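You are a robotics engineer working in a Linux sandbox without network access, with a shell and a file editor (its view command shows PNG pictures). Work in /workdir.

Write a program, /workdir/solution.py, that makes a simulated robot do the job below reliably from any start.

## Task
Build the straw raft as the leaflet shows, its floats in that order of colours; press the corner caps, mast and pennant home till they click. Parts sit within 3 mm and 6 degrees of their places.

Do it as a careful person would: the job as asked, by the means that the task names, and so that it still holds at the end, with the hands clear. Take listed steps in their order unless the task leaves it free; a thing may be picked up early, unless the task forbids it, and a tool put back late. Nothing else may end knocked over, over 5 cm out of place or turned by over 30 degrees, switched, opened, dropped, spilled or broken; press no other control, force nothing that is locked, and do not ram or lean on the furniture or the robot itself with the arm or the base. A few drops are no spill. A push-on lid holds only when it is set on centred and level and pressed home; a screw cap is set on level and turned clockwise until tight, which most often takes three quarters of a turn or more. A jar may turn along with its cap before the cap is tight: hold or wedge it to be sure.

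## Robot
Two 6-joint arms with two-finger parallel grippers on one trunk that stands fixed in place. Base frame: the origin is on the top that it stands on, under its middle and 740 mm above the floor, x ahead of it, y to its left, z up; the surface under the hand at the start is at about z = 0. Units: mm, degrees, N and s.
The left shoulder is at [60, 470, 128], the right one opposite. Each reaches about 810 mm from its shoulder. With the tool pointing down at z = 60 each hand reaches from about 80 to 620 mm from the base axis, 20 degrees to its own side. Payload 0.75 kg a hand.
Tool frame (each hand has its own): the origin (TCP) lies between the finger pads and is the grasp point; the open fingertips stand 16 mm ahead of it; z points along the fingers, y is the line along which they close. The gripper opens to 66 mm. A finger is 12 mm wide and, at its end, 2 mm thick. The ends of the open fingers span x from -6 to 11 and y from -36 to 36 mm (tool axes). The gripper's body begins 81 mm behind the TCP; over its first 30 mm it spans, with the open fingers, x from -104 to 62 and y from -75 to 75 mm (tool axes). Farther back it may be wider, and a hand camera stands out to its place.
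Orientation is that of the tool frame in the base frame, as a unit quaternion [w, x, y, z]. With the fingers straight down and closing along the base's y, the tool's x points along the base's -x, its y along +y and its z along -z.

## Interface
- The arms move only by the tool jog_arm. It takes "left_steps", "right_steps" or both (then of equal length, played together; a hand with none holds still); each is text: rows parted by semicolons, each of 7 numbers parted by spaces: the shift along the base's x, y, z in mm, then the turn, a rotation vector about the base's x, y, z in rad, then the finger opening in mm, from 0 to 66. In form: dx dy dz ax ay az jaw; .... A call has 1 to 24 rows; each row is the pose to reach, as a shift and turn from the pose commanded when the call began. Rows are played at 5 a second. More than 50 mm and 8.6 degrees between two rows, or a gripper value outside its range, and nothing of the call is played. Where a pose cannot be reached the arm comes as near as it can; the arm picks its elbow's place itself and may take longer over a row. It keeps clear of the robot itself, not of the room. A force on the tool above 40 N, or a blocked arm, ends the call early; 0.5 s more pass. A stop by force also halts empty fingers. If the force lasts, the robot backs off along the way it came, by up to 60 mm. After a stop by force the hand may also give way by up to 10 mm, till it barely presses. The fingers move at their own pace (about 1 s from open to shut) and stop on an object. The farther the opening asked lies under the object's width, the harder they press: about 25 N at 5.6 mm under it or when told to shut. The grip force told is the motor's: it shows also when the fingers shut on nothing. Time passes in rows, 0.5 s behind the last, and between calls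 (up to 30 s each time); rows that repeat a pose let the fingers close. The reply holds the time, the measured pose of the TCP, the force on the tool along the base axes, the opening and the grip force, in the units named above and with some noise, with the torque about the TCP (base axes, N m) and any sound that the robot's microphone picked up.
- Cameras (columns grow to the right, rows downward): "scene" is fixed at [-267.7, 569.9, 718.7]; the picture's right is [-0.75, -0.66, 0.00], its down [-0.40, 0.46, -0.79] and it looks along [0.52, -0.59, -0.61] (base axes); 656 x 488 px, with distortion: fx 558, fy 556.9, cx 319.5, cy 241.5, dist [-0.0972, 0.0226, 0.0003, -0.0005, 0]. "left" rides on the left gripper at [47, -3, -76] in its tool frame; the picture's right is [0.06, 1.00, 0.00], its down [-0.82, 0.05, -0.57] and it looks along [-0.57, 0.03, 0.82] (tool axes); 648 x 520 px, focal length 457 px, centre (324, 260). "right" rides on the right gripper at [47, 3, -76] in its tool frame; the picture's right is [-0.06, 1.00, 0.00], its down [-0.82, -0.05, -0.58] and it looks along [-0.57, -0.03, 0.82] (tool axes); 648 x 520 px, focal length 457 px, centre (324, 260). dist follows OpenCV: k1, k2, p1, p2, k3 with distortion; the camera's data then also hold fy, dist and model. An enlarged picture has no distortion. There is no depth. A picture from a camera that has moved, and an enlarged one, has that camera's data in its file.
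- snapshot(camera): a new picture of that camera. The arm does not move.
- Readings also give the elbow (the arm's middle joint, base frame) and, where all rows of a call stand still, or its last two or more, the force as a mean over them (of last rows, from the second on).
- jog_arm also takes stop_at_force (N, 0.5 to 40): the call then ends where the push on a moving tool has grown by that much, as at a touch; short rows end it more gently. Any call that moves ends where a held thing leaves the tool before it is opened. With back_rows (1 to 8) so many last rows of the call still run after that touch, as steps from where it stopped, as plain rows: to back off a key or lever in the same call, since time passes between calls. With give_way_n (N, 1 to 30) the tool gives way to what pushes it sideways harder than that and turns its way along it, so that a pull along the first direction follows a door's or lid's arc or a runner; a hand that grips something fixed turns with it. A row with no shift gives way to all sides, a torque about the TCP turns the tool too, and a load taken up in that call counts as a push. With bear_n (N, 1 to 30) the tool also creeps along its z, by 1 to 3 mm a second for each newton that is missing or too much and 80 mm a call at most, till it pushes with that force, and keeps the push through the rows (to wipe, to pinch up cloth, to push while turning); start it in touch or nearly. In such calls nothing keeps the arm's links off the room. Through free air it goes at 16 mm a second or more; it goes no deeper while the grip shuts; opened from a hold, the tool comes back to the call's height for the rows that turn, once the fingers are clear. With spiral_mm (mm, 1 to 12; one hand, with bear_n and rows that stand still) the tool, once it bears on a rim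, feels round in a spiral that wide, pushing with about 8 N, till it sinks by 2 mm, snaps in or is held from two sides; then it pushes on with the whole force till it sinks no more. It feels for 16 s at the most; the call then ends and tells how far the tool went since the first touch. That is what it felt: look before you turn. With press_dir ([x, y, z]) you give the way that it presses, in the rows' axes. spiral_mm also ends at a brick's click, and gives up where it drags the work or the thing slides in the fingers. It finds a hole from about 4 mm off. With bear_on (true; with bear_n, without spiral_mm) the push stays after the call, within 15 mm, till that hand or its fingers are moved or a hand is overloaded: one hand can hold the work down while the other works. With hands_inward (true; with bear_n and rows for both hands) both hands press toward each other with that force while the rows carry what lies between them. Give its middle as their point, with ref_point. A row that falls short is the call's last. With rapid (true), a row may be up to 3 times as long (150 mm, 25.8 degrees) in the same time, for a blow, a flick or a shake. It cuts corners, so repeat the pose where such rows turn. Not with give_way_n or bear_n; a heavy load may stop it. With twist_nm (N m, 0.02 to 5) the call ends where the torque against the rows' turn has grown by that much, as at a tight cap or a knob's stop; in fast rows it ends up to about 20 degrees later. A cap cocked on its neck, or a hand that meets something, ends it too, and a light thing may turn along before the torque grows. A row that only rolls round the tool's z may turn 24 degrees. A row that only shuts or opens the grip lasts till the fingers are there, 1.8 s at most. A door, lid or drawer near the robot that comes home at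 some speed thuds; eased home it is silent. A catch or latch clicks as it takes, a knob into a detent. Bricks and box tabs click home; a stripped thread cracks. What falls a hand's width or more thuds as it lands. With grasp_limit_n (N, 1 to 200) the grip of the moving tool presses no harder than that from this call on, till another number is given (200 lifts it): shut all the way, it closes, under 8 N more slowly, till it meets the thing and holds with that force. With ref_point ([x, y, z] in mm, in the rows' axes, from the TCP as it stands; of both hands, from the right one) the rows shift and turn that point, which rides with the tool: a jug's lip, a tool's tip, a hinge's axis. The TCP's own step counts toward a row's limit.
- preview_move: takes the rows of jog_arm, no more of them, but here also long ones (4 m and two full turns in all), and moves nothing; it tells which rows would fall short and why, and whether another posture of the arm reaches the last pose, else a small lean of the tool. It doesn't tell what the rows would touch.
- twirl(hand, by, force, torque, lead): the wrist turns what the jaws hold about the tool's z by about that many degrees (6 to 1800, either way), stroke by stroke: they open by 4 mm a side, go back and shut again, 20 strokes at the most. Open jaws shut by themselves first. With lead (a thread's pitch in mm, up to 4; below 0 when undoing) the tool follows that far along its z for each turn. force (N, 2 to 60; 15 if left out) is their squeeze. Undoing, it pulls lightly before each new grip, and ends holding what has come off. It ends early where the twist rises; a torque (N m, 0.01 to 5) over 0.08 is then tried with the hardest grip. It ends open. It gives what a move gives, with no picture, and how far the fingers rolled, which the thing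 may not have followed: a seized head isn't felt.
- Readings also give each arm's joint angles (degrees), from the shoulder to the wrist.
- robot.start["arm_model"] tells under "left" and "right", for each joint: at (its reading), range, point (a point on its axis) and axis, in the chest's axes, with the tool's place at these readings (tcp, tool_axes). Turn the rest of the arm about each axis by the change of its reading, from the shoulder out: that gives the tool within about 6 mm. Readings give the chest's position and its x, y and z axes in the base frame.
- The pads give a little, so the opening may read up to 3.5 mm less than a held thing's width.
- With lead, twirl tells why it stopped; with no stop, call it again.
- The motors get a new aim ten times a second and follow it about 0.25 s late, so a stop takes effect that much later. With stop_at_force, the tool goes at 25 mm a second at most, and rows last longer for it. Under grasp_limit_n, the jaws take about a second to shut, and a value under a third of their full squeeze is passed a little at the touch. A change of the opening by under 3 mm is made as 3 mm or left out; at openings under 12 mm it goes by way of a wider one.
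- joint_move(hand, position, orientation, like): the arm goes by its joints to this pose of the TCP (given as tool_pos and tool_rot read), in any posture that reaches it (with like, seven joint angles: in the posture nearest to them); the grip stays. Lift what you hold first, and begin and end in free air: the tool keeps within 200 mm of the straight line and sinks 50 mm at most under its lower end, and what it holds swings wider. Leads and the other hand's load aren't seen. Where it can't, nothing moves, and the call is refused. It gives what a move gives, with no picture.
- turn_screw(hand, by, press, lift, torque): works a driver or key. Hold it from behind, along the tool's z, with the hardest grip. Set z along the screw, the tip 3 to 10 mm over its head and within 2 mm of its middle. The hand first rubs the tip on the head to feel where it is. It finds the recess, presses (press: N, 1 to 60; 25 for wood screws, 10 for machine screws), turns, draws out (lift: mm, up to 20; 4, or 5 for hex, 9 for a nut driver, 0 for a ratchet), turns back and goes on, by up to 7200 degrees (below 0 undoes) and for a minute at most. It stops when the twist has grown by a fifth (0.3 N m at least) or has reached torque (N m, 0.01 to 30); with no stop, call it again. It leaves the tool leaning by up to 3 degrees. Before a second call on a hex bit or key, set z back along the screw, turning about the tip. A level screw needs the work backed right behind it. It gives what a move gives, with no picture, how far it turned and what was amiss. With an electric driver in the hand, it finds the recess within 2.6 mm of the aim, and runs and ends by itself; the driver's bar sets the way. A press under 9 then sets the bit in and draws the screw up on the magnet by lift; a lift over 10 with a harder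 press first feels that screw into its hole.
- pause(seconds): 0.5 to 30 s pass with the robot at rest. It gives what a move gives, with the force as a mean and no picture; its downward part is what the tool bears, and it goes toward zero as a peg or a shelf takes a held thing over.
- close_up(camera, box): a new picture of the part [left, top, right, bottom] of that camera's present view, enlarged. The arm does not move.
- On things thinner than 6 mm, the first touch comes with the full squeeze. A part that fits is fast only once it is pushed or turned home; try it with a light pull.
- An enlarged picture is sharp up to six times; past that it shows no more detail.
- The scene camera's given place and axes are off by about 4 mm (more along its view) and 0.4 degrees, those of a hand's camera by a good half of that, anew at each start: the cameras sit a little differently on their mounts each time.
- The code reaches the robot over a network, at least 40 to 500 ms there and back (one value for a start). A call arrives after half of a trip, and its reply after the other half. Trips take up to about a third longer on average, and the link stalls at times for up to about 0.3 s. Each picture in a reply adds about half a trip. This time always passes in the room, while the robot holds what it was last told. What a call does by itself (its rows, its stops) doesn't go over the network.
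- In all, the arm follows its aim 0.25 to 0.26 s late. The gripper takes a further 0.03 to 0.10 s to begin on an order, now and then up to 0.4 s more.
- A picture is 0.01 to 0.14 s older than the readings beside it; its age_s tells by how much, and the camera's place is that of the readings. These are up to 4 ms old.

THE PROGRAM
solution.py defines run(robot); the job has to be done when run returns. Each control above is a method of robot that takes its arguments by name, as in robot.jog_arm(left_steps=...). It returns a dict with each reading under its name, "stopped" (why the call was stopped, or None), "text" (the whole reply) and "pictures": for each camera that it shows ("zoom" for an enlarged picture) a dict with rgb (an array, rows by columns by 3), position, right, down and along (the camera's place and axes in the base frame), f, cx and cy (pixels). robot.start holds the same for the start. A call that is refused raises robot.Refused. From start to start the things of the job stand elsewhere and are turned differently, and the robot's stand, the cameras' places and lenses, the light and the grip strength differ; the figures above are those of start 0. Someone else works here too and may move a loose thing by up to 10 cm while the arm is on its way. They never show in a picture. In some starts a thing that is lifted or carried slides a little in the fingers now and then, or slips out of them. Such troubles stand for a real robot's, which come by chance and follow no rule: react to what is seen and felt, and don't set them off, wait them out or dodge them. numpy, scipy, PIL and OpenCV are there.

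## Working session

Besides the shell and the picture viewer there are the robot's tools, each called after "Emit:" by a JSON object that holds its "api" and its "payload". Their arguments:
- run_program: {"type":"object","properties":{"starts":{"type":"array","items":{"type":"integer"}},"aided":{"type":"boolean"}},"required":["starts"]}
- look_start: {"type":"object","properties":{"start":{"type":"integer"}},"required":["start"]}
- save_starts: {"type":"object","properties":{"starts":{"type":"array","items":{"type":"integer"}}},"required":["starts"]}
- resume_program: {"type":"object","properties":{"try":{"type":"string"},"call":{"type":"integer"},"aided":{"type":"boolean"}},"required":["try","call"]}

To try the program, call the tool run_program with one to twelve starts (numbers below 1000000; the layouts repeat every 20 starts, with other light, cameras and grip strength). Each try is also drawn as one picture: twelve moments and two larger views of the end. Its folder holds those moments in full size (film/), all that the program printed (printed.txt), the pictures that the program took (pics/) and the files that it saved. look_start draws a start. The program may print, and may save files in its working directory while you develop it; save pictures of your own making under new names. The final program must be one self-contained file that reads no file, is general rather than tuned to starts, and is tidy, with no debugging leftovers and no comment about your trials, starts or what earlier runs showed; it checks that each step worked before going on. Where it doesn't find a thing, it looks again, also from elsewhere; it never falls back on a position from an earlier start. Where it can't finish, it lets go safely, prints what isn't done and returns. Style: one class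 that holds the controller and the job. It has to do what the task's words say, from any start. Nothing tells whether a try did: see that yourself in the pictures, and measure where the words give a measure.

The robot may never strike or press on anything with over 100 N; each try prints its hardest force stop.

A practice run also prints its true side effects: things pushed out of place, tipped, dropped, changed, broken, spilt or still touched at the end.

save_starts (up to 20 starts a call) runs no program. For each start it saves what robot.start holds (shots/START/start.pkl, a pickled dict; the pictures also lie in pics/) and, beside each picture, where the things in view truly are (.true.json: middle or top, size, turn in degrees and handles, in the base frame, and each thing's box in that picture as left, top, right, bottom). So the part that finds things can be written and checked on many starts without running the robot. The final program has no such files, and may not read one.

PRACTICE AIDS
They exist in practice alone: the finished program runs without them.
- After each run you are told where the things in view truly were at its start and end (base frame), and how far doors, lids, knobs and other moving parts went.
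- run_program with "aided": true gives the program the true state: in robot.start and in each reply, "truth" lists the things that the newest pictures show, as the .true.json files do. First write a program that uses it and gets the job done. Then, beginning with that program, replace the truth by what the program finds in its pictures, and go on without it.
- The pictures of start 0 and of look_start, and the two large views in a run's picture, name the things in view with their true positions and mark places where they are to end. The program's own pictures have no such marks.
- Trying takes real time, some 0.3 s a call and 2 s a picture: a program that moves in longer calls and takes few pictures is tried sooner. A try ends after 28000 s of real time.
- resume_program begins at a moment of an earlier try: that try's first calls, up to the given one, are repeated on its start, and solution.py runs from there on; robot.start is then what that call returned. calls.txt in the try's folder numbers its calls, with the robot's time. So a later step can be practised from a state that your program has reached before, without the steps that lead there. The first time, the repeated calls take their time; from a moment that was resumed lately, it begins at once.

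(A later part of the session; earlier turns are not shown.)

View /workdir/dev/o.png

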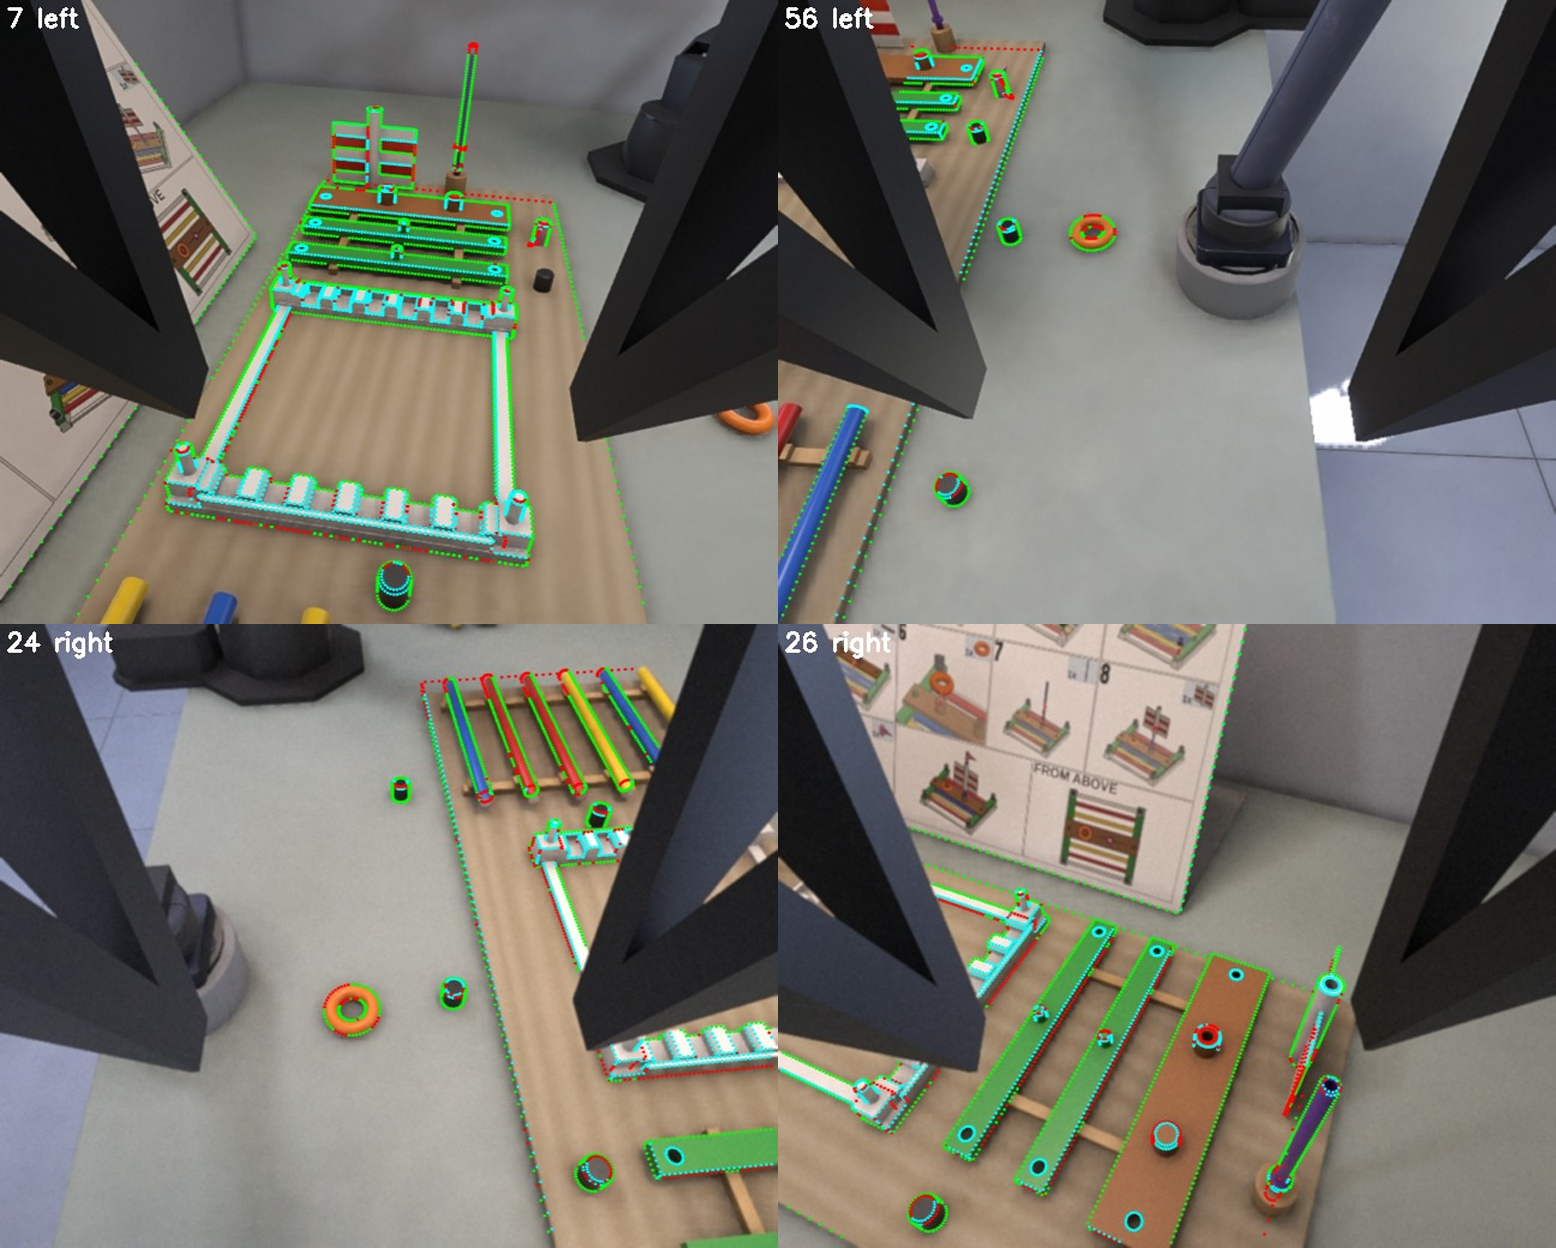

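```bash
cd /workdir && wc -l src/* dev/*
```

```text
      19 src/0_head.py
     244 src/a_geom.py
     257 src/b_vision.py
     166 src/c_kit.py
      99 src/d_arm.py
     835 src/e_job.py
       0 dev/P1.json
       0 dev/P2.json
     194 dev/b_vision_old.py
      35 dev/ba.py
      50 dev/base.py
       9 dev/build.py
    3393 dev/cams.pkl
      12 dev/cams2.pkl
      24 dev/camvar.py
      12 dev/cat.py
      21 dev/cmd.py
      15 dev/col.py
      12 dev/ed.py
      46 dev/exp2.py
      31 dev/exp3.py
      22 dev/exp4.py
      33 dev/exp5.py
      16 dev/exp6.py
      47 dev/exp7.py
      18 dev/exp8.py
      93 dev/fake.py
     102 dev/footer.py
       6 dev/g.py
      20 dev/kin.py
      15 dev/lay.py
     340 dev/layouts.txt
      16 dev/lib.py
   19222 dev/m0.png
   18550 dev/m1.png
   18955 dev/m2.png
   20197 dev/m3.png
      25 dev/mont.py
     153 dev/mot.pkl
    7248 dev/o.png
    3864 dev/o2.png
      34 dev/shapes0.py
      17 dev/shapes1.py
       9 dev/t1.py
      10 dev/t10.py
      10 dev/t11.py
       7 dev/t12.py
      19 dev/t13.py
      16 dev/t14.py
      50 dev/t15.py
      14 dev/t16.py
      15 dev/t17.py
      13 dev/t18.py
      12 dev/t19.py
      12 dev/t2.py
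      12 dev/t20.py
      15 dev/t21.py
      17 dev/t22.py
      37 dev/t23.py
      11 dev/t3.py
      40 dev/t4.py
      11 dev/t5.py
       6 dev/t6.py
      21 dev/t7.py
       8 dev/t8.py
      12 dev/t9.py
       7 dev/z.py
   94851 total
```

```bash
cd /workdir && cat src/0_head.py src/a_geom.py src/b_vision.py
```

```text
"""Builds the straw raft with two arms.

The hand cameras find each part by its colour and measure it by fitting the edges of its shape. One Kalman filter
holds the places of all things together with the errors of both arms. One hand carries a part while the other
hand's camera watches it against its seat; the part is then eased in by the readings, and checked afterwards.
Units: mm, degrees, N.
"""
from itertools import product
from types import SimpleNamespace as Record

import cv2
import numpy as np
from scipy.linalg import block_diag
from scipy.optimize import linear_sum_assignment
from scipy.spatial import ConvexHull
from scipy.spatial.distance import cdist
from scipy.spatial.transform import Rotation

UP = np.array([0.0, 0.0, 1.0])
# ---------------------------------------------------------------- rigid motions

def pose(turn=None, shift=None):
    """A 4 x 4 pose from a rotation matrix and a position."""
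    out = np.eye(4)
    if turn is not None:
        out[:3, :3] = turn
    if shift is not None:
        out[:3, 3] = shift
    return out


def at(x, y, z):
    return pose(shift=(x, y, z))


def about(axis, degrees):
    """The pose (or poses) that turns about the x (0), y (1) or z (2) axis."""
    c, s = np.cos(np.radians(degrees)), np.sin(np.radians(degrees))
    i, j = (axis + 1) % 3, (axis + 2) % 3
    out = np.zeros(np.shape(c) + (4, 4)) + np.eye(4)
    out[..., i, i], out[..., i, j], out[..., j, i], out[..., j, j] = c, -s, s, c
    return out


def inv(T):
    return pose(T[:3, :3].T, -T[:3, :3].T @ T[:3, 3])


def carry(T, points):
    """Points moved by a pose, or by each of many poses."""
    shift = T[:3, 3] if T.ndim == 2 else T[..., None, :3, 3]
    return np.asarray(points, float) @ np.swapaxes(T[..., :3, :3], -1, -2) + shift


def step(v):
    """The pose of a shift (mm) and a rotation vector (rad)."""
    return pose(cv2.Rodrigues(np.asarray(v[3:], float))[0], v[:3])


def unstep(T):
    return np.r_[T[:3, 3], Rotation.from_matrix(T[:3, :3]).as_rotvec()]


def steps_between(poses):
    """From each pose to the next: the shift and the rotation vector, in the axes of their parent frame."""
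    turns = Rotation.from_matrix(poses[1:, :3, :3] @ np.swapaxes(poses[:-1, :3, :3], 1, 2))
    return np.c_[np.diff(poses[:, :3, 3], axis=0), turns.as_rotvec()]


def unit(v):
    v = np.asarray(v, float)
    return v / (np.linalg.norm(v, axis=-1, keepdims=True) + 1e-12)


def angle(a, b):
    return np.degrees(np.arccos(np.clip(unit(a) @ unit(b), -1, 1)))


def heading(v):
    return np.degrees(np.arctan2(v[1], v[0]))


def doubt_of(shift, degrees):
    """A pose's covariance from its likely errors along and about its own axes."""
    return np.diag(np.r_[np.broadcast_to(shift, 3), np.radians(np.broadcast_to(degrees, 3))] ** 2)


def adjoint(T):
    """Turns a small step of the frame T into the same step of T's parent frame."""
    turn, out = T[:3, :3], np.zeros((6, 6))
    out[:3, :3] = out[3:, 3:] = turn
    out[:3, 3:] = np.cross(T[:3, 3], turn.T).T
    return out


def doubt_at(doubt, T):
    """The covariance that a frame's doubt brings to the frame T fixed in it."""
    shift = adjoint(inv(T))
    return shift @ doubt @ shift.T


# ---------------------------------------------------------------- shapes
# A shape has convex solids (to hide and to collide), points on its sharp edges
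# (place, tangent, normals of the two faces) and rings of its round surfaces
# (centre, axis, radius, slope), which give the outline for each view.

def shape(solids=(), edges=None, rings=None):
    return Record(solids=list(solids),
                  centres=np.array([s.centre for s in solids]).reshape(-1, 3),
                  radii=np.array([s.radius for s in solids]),
                  edges=np.zeros((0, 4, 3)) if edges is None else edges,
                  rings=np.zeros((0, 8)) if rings is None else rings)


def solid(corners):
    corners = np.asarray(corners, float)
    hull = ConvexHull(corners)
    planes = hull.equations[np.unique(hull.equations.round(4), axis=0, return_index=True)[1]]
    centre = (corners.min(0) + corners.max(0)) / 2
    return Record(corners=corners, planes=planes, hull=hull, centre=centre,
                  radius=np.linalg.norm(corners - centre, axis=1).max())


def block(corners, spacing=3.0):
    """A convex body with flat faces."""
    body = solid(corners)
    hull, found = body.hull, {}
    for face, others in enumerate(hull.neighbors):
        for k, other in enumerate(others):
            a, b = hull.equations[face, :3], hull.equations[other, :3]
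            if a @ b < 0.95:
                found[tuple(sorted(np.delete(hull.simplices[face], k)))] = a, b
    edges = []
    for (i, j), (a, b) in sorted(found.items()):
        start, run = body.corners[i], body.corners[j] - body.corners[i]
        count = int(np.linalg.norm(run) / spacing + 0.37)
        edges += [(start + run * (n + 0.5) / count, unit(run), a, b) for n in range(count)]
    return shape([body], np.array(edges).reshape(-1, 4, 3))


def box(x, y, z, spacing=3.0):
    return block(list(product(x, y, z)), spacing)


def spokes(count):
    turn = (np.arange(count) + 0.5) * 2 * np.pi / count
    return np.c_[np.cos(turn), np.sin(turn), np.zeros(count)]


def rim(radius, z, first, second, spacing=1.5):
    """A circular edge; the normals of its faces are given as (outward, upward)."""
    out = spokes(int(np.clip(2 * np.pi * radius / spacing + 0.37, 12, 48)))
    faces = [unit(out * n[0] + UP * n[1]) for n in (first, second)]
    return shape(edges=np.stack([out * radius + UP * z, np.cross(UP, out), *faces], axis=1))


def turned(profile, spacing=1.5):
    """A convex body turned about z, from (radius, z) pairs that run upward."""
    profile = np.array(profile, float)
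    runs = np.diff(profile, axis=0)
    normals = [(0, -1), *unit(np.c_[runs[:, 1], -runs[:, 0]]), (0, 1)]
    rims = [rim(*profile[i], normals[i], normals[i + 1], min(spacing, 1.5)) for i in range(len(profile))]
    rings = []
    for start, run in zip(profile, runs):
        count = int(run[1] / spacing + 0.37)
        for n in range(count):
            radius, z = start + run * (n + 0.5) / count
            rings.append((0, 0, z, 0, 0, 1, radius, -run[0] / run[1]))
    body = solid(np.vstack([spokes(12) * radius + UP * z for radius, z in profile]))
    return shape([body], np.vstack([r.edges for r in rims]), np.array(rings).reshape(-1, 8))


def bore(radius, z, facing=1):
    """The mouth of a round hole in a level face."""
    return rim(radius, z, (0, facing), (-1, 0), 1.2)


def torus(major, minor):
    out = spokes(48)
    rings = np.c_[out * major, np.cross(UP, out), np.full(48, minor), np.zeros(48)]
    section = spokes(8)[:, [0, 2, 1]] * minor * 0.97 + (major, 0, 0)
    solids = [solid(np.vstack([carry(about(2, a + b), section) for b in (0, 30)])) for a in range(0, 360, 30)]
    return shape(solids, rings=rings)


def moved(T, part):
    edges = part.edges @ T[:3, :3].T
    edges[:, 0] += T[:3, 3]
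    rings = np.c_[carry(T, part.rings[:, :3]), part.rings[:, 3:6] @ T[:3, :3].T, part.rings[:, 6:]]
    return shape([solid(carry(T, s.corners)) for s in part.solids], edges, rings)


def depth_in(solids, points):
    """How deep each point lies in the solids; below 0, about how far outside."""
    depth = np.full(len(points), -np.inf)
    for s in solids:
        depth = np.maximum(depth, -(points @ s.planes[:, :3].T + s.planes[:, 3]).max(1))
    return depth


def joined(*parts):
    """One shape from several, without the edges that another part covers or continues."""
    edges = []
    for part in parts:
        others = [s for other in parts if other is not part for s in other.solids]
        place, _, a, b = part.edges.transpose(1, 0, 2)
        probes = (a - 0.5 * b, b - 0.5 * a, a + b)
        free = np.all([depth_in(others, place + 0.2 * p) < 0 for p in probes], axis=0)
        is_bore = depth_in(others, place + 0.2 * a) < 0 if not part.solids else False
        edges.append(part.edges[free | is_bore])
    return shape([s for part in parts for s in part.solids], np.vstack(edges),
                 np.vstack([part.rings for part in parts]))


def skin(part, spacing):
    """Points on the shape's surface, about that far apart."""
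    points = []
    for s in part.solids:
        for a, b, c in s.corners[s.hull.simplices]:
            count = int(np.linalg.norm([b - a, c - a, c - b], axis=1).max() / spacing * 2) + 1
            i, j = np.nonzero(np.add.outer(*[np.arange(count + 1)] * 2) <= count)
            points.append(a + np.outer(i, b - a) / count + np.outer(j, c - a) / count)
    points = np.vstack([s.corners for s in part.solids] + points)
    points = points[depth_in(part.solids, points) < 0.1]
    return points[np.unique(np.rint(points / spacing), axis=0, return_index=True)[1]]


def blocked(part, eye, points, far=1.0):
    """Which sight lines from the eye meet the shape before far times the way to their point."""
    rays, middles = points - eye, part.centres - eye
    passing = (middles ** 2).sum(1) - part.radii ** 2 < np.maximum(unit(rays) @ middles.T, 0) ** 2
    hit = np.zeros(len(points), bool)
    for number in np.flatnonzero(passing.any(0)):
        planes, near = part.solids[number].planes, passing[:, number] & ~hit
        rate = rays[near] @ planes[:, :3].T
        cross = -(planes[:, :3] @ eye + planes[:, 3]) / np.where(rate == 0, 1e-12, rate)
        hit[near] = np.where(rate < 0, cross, 0).max(1) < np.where(rate >= 0, cross, far).min(1)
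    return hit


def contours(part, eye):
    """Points of the shape's edges as seen from the eye: place, tangent, the way out of the body,
    the way off its surface, and whether both faces are seen."""
    place, tangent, a, b = part.edges.transpose(1, 0, 2)
    sight = unit(eye - place)
    face_a, face_b = (a * sight).sum(1), (b * sight).sum(1)
    seen = np.maximum(face_a, face_b) > 0.08
    crease = np.minimum(face_a, face_b) > 0.08
    off = unit(a + b + 0.2 * sight)
    centre, axis, radius, slope = part.rings[:, :3], part.rings[:, 3:6], part.rings[:, 6], part.rings[:, 7]
    height = ((eye - centre) * axis).sum(1)
    level = eye - centre - height[:, None] * axis
    cos = (radius - slope * height) / (np.linalg.norm(level, axis=1) + 1e-9)
    sin = np.sqrt(np.clip(1 - cos ** 2, 0, 1))
    groups = [(place, tangent, a + b, off, crease, seen)]
    for side in (1, -1):
        out = unit(level) * cos[:, None] + np.cross(axis, unit(level)) * (side * sin)[:, None]
        normal = unit(out + axis * slope[:, None])
        point = centre + out * radius[:, None]
        groups.append((point, unit(np.cross(normal, eye - point)), normal, normal,
                       np.zeros(len(cos), bool), np.abs(cos) < 0.9))
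    *columns, keep = (np.concatenate(column) for column in zip(*groups))
    return [column[keep] for column in columns]
# ---------------------------------------------------------------- pictures
# A colour is a stretch in the plane of log(red / green) and log(blue / green), measured from the board's wood,
# which takes out the camera's cast. Hiders are (shape, pose in the camera's frame, whether it is black).

COLOURS = {
    "white": ((-0.16, 0.16), (-0.06, 0.17)), "wood": ((-0.02, 0.03), (0.09, -0.14)),
    "brown": ((0.21, -0.13), (0.42, -0.42)), "orange": ((0.42, -0.55), (0.85, -1.20)),
    "yellow": ((0.03, -0.65), (0.08, -1.60)), "red": ((0.75, 0.03), (1.50, 0.10)),
    "green": ((-0.38, -0.12), (-0.90, -0.65)), "blue": ((-0.40, 0.60), (-0.85, 0.95)),
    "purple": ((0.22, 0.62), (0.48, 1.05)), "pink": ((0.22, 0.32), (0.55, 0.38)),
}
WIDE = Record(f=457.0, centre=np.array([323.5, 259.5]), size=np.array([648, 520]))


def tint(rgb):
    light = np.log(rgb + 6)
    return light[..., 0] - light[..., 1], light[..., 2] - light[..., 1]


def likeness(view, rgb, colour):
    """How surely each pixel has that colour, from 0 to 1."""
    light = rgb.max(-1) / view.wood.max()
    a, b = (own - wood for own, wood in zip(tint(rgb), tint(view.wood)))
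    if colour == "black":
        return np.clip((0.68 - light) / 0.25, 0, 1) * np.clip((0.42 - np.hypot(a + 0.1, b - 0.25)) / 0.15, 0, 1)
    apart = {}
    for name, ((a0, b0), (a1, b1)) in COLOURS.items():
        t = np.clip(((a - a0) * (a1 - a0) + (b - b0) * (b1 - b0)) / ((a1 - a0) ** 2 + (b1 - b0) ** 2), 0, 1)
        apart[name] = np.hypot(a - a0 - t * (a1 - a0), b - b0 - t * (b1 - b0))
    own = apart.pop(colour)
    sure = np.clip(0.5 + (np.min(list(apart.values()), axis=0) - own) / 0.1, 0, 1)
    return sure * np.clip((light - (0.3 if colour == "white" else 0.08)) / 0.15, 0, 1)


def wood_of(rgb):
    """The colour of the board in a picture that shows much of it: the warmer of its pale surfaces."""
    a, b = tint(rgb)
    pale = (np.abs(a - b - 0.4) < 0.3) & (np.abs(a + b + 0.08) < 0.2) & (rgb.max(-1) > 70)
    if pale.mean() < 0.02:
        return np.median(rgb, axis=(0, 1))
    return np.median(rgb[pale & (a - b >= np.median((a - b)[pale]))], axis=0)


def project(view, points):
    """Pixels of points given in the camera's frame."""
    return points[..., :2] / np.maximum(points[..., 2:], 1e-3) * view.f + view.centre


def sight_lines(view, pixels):
    return np.c_[(pixels - view.centre) / view.f, np.ones(len(pixels))]


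def in_picture(view, points, margin=4):
    pixels = project(view, points)
    return (points[..., 2] > 15) & np.all((pixels > margin) & (pixels < view.size - margin), axis=-1)


def read(image, pixels):
    """The image's values at those pixels."""
    u, v = np.moveaxis(np.clip(pixels + 0.5, 0, np.array(image.shape[1::-1]) - 1).astype(int), -1, 0)
    return image[v, u]


def hidden(hiders, points, black=False):
    """Which points (in the camera's frame) are hidden; a black thing is also lost before another black one."""
    lost = np.zeros(len(points), bool)
    for part, T, is_black in hiders:
        back = inv(T)
        lost[~lost] = blocked(part, back[:3, 3], carry(back, points[~lost]), 9.0 if black and is_black else 0.99)
    return lost


def silhouette(view, hiders):
    """The pixels that these shapes cover, with a margin."""
    mask = np.zeros(view.rgb.shape[:2], np.uint8)
    for part, T, _ in hiders:
        for s in part.solids:
            corners = carry(T, s.corners)
            if corners[:, 2].max() > 15:
                corners[:, 2] = np.maximum(corners[:, 2], 5)
                cv2.fillConvexPoly(mask, cv2.convexHull(np.rint(project(view, corners)).astype(np.int32)), 1)
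    return cv2.dilate(mask, np.ones((7, 7))) > 0


def edge_samples(view, kind, T, hiders):
    """The edge points that the view should show of a thing whose pose in the camera's frame is T."""
    eye, columns = inv(T)[:3, 3], []
    for number, (part, colour) in enumerate(kind.parts):
        place, tangent, out, off, crease = contours(part, eye)
        keep = in_picture(view, carry(T, place))
        keep &= np.linalg.norm(np.cross(tangent, unit(place - eye)), axis=1) > 0.25
        keep[keep] = ~blocked(kind.body, eye, (place + 0.4 * off)[keep])
        place, tangent, out, crease = (column[keep] for column in (place, tangent, out, crease))
        across = unit(np.cross(tangent, place - eye))
        across *= np.where((across * out).sum(1) < 0, -1, 1)[:, None]
        seen = carry(T, place)
        beside = across * (2.5 * seen[:, 2:] / view.f)
        sides = carry(T, np.vstack([place + 1.5 * beside, place - 1.5 * beside]))
        keep = ~hidden(hiders, sides, colour == "black").reshape(2, -1).any(0)
        inner = crease | blocked(part, eye, place + beside, 9.0)
        normal = unit((across @ T[:3, :3].T)[:, :2])
        columns.append([c[keep] for c in (place, project(view, seen), normal, inner, np.full(len(place), number))])
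    place, pixel, normal, inner, owner = (np.concatenate(column) for column in zip(*columns))
    return Record(place=place, pixel=pixel, normal=normal, inner=inner, owner=owner)


def edge_scores(view, kind, samples, reach):
    """Along each sample's normal: the contrast, and how well each spot passes for that edge."""
    offsets = np.arange(-reach - 4, reach + 5)
    tangent = samples.normal[:, ::-1] * (1, -1)
    profile = 0
    for side in (-1.2, 0, 1.2):
        spots = (samples.pixel + side * tangent)[:, None] + offsets[:, None] * samples.normal[:, None]
        profile = profile + cv2.remap(view.rgb, spots.astype(np.float32), None, cv2.INTER_LINEAR,
                                      borderMode=cv2.BORDER_REPLICATE) / 3
    contrast = np.linalg.norm(profile[:, 4:-2] - profile[:, 2:-4], axis=2)
    level = np.linalg.norm(profile, axis=2) + 1
    suits = np.zeros(contrast.shape)
    for number, (_, colour) in enumerate(kind.parts):
        mine = samples.owner == number
        like = likeness(view, profile[mine], colour)
        inside, outside = np.maximum(like[:, :-6], like[:, 1:-5]), np.minimum(like[:, 6:], like[:, 5:-1])
        brighter = np.log(level[mine, :-6] / level[mine, 6:]) * {"white": 1, "black": -0.4}.get(colour, 0)
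        suits[mine] = np.where(samples.inner[mine, None], 0.6 * np.maximum(inside, outside),
                               inside * (1 - 0.85 * outside * np.clip(1 - brighter / 0.2, 0, 1)))
    strength = contrast / (4 + 0.07 * level[:, 3:-3])
    return contrast, suits * strength ** 2 / (1 + strength ** 2)


def edge_peaks(contrast, score, reach):
    """The best three edges along each normal: offsets in pixels, and scores."""
    before, here, after = contrast[:, :-2], contrast[:, 1:-1], contrast[:, 2:]
    peak = (here > before) & (here >= after)
    offset = np.arange(-reach, reach + 1) + 0.5 * (after - before) / np.maximum(2 * here - before - after, 1e-6)
    score = score[:, 1:-1] * peak
    best = np.argsort(-score, axis=1)[:, :3]
    score = np.take_along_axis(score, best, 1)
    return np.where(score > 0, np.take_along_axis(offset, best, 1), 0), score


def edge_rates(view, samples, T):
    """How far each sample has gone along its normal at pose T, and its rates for a step of T."""
    seen = carry(T, samples.place)
    gone = ((project(view, seen) - samples.pixel) * samples.normal).sum(1)
    pull = np.c_[samples.normal, -(samples.normal * seen[:, :2]).sum(1) / seen[:, 2]] * (view.f / seen[:, 2:])
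    pull = pull @ T[:3, :3]
    return gone, np.c_[pull, np.cross(samples.place, pull)]


def edge_weights(view, samples, share):
    """The samples' weight matrix as a diagonal less one rank: an outline may look a little swollen as a whole."""
    weight = share / ((0.45 + 0.15 * view.zoom) ** 2 * max(1.0, share.sum() / 40))
    outline = weight * ~samples.inner
    return weight, outline / np.sqrt(outline.sum() + 1 / (0.3 + 0.1 * view.zoom) ** 2)


def best_step(score, rates, strayed, root, reach, dice):
    """A random search, then a sweep along each axis, for the step that lays the most samples on edges."""
    some = slice(None, None, len(rates) // 500 + 1)
    score, rates, origin = score[some].astype(np.float32), rates[some] @ root, np.linalg.solve(root, strayed)

    def ranked(tries):
        columns = np.clip(np.rint(tries @ rates.T).astype(int) + reach + 1, 0, score.shape[1] - 1)
        worth = soft[np.arange(len(rates)), columns].mean(1) - 0.002 * ((tries + origin) ** 2).sum(1)
        return tries[np.argsort(-worth)]

    best, spread = np.zeros(6), np.eye(6) * min(1.2, reach / 2 / np.linalg.norm(rates, axis=1).max())
    for blur in reach / np.array([7, 10, 14, 20, 30]):
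        soft = cv2.GaussianBlur(cv2.dilate(score, np.ones((1, 2 * int(blur) + 1))), (0, 1), max(blur, 0.7))
        soft[:, [0, -1]] = 0
        elite = ranked(best + np.vstack([np.zeros(6), dice.normal(size=(500, 6))]) @ spread.T)[:20]
        best = elite[0]
        spread = np.linalg.cholesky((elite - best).T @ (elite - best) / 20 + 0.02 * spread @ spread.T)
    for axis in unit(np.linalg.inv(root).T):
        best = ranked(best + np.outer(np.linspace(-3, 3, 81), axis))[0]
    return root @ best


def fit_edges(view, kind, expected, doubt, hiders, start=None):
    """Fits a thing's pose (in the camera's frame; doubt is its covariance) to the edges in the picture. Gives the
    pose, what the picture tells of it (an information matrix) and how well the edges match; None if too few show."""
    doubt = kind.free @ doubt @ kind.free + 1e-9 * np.eye(6)
    firmness, root, dice = np.linalg.inv(doubt), np.linalg.cholesky(doubt), np.random.default_rng(0)
    T, reach = (expected, None) if start is None else (start, 5)
    for _ in range(7):
        samples = edge_samples(view, kind, T, hiders)
        if len(samples.place) < kind.enough:
            return None
        rates = edge_rates(view, samples, T)[1]
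        if reach is None:
            reach = int(np.clip(2.5 * np.linalg.norm(rates @ root, axis=1).max(), 4, 60))
        contrast, score = edge_scores(view, kind, samples, reach)
        if reach > 5:
            T = T @ step(best_step(score, rates, unstep(inv(expected) @ T), root, reach, dice))
            reach = reach // 2 if reach > 20 else 5
            continue
        offset, score = edge_peaks(contrast, score, reach)
        for width in np.array([2.5, 1.8, 1.2, 0.9, 0.9]) * view.zoom ** 0.3:
            gone, rates = edge_rates(view, samples, T)
            miss = offset - gone[:, None]
            share = score / (1 + (miss / width) ** 2) ** 2
            best = share.argmax(1)[:, None]
            miss, share = np.take_along_axis(miss, best, 1)[:, 0], np.take_along_axis(share, best, 1)[:, 0]
            weight, swell = edge_weights(view, samples, share)
            weighted = rates.T * weight - np.outer(rates.T @ swell, swell)
            info = weighted @ rates
            T = T @ step(np.linalg.solve(info + firmness, weighted @ miss - firmness @ unstep(inv(expected) @ T)))
        if np.percentile(np.abs(gone), 90) < 1.0:
            break
    met = (np.abs(miss) < 1.7 * width) & (share > 0.1)
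    outline = ~samples.inner if (~samples.inner).sum() >= 8 else np.ones(len(met), bool)
    return Record(pose=T, info=info, match=met[outline].mean(), worth=share.mean(), samples=samples, share=share)


def darker_pit(view, kind, T):
    """Above 0 if the thing's hole looks dark where this pose puts it, below 0 if it doesn't."""
    if kind.pit is None or angle(-(T @ kind.pit)[:3, 3], (T @ kind.pit)[:3, 2]) > 72:
        return 0.0
    hole, face = (np.percentile(read(view.rgb, project(view, carry(T @ kind.pit, spokes(16) * radius))).sum(1), rank)
                  for radius, rank in ((3.0, 30), (6.8, 50)))
    return float(np.clip(0.72 - hole / face, -0.2, 0.2))


def guess_pose(view, kind, rest, camera, like, blob, ground, dice):
    """The pose, resting on the map of the ground, that lays the thing best on a blob of pixels; and how well."""
    probes = carry(rest, kind.probes)
    poses, size = about(2, dice.uniform(0, 360, 2000)), np.ptp(probes[:, :2], axis=0).max()
    pinned = carry(poses, probes[dice.integers(len(probes), size=(len(poses), 1))])[:, 0]
    rays = sight_lines(view, blob[dice.integers(len(blob), size=len(poses))]) @ camera[:3, :3].T
    level = np.full(len(poses), BOARD_TOP)
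    for _ in range(2):
        along = (level + pinned[:, 2] - camera[2, 3]) / np.minimum(rays[:, 2], -0.05)
        poses[:, :2, 3] = (camera[:3, 3] + rays * along[:, None] - pinned)[:, :2]
        level = ground[cells(carry(poses, probes))].max(1)
    for spread in (5.0, 2.5, 1.2, 0):
        poses[:, 2, 3] = ground[cells(carry(poses, probes))].max(1)
        seen = carry(inv(camera) @ poses, probes)
        cover = np.where(in_picture(view, seen), read(like, project(view, seen)), 0.3).mean(1)
        best = np.argsort(-cover)[:20]
        if not spread:
            return poses[best[0]] @ rest, cover[best[0]]
        nudges = about(2, dice.normal(0, spread * 115 / size, (30, 20)))
        nudges[..., :2, 3] = dice.normal(0, spread, (30, 20, 2))
        nudges[0] = np.eye(4)
        poses = (poses[best] @ nudges).reshape(-1, 4, 4)


def resting_doubt(kind, T, ground):
    """The doubt of a guessed pose: on uneven ground a thing may lie lower, and lean."""
    probes = carry(T, kind.probes)
    uneven = np.ptp(ground[cells(probes[:, None] + 3 * spokes(4))])
    axes = T[:3, np.argsort(-np.abs(T[2, :3]))[1]]
    level = pose(shift=carry(T, kind.centre)) @ about(2, heading(axes))
    length, breadth = np.ptp(carry(inv(level), probes)[:, :2], axis=0)
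    leans = np.minimum(1.5 + 35 * uneven / np.array([breadth, length]), 12)
    turn = np.clip(250 / max(length, breadth), 2, 15)
    return doubt_at(doubt_of((3.5, 3.5, 0.8 + 0.5 * uneven), (*leans, turn)), inv(level) @ T)
```

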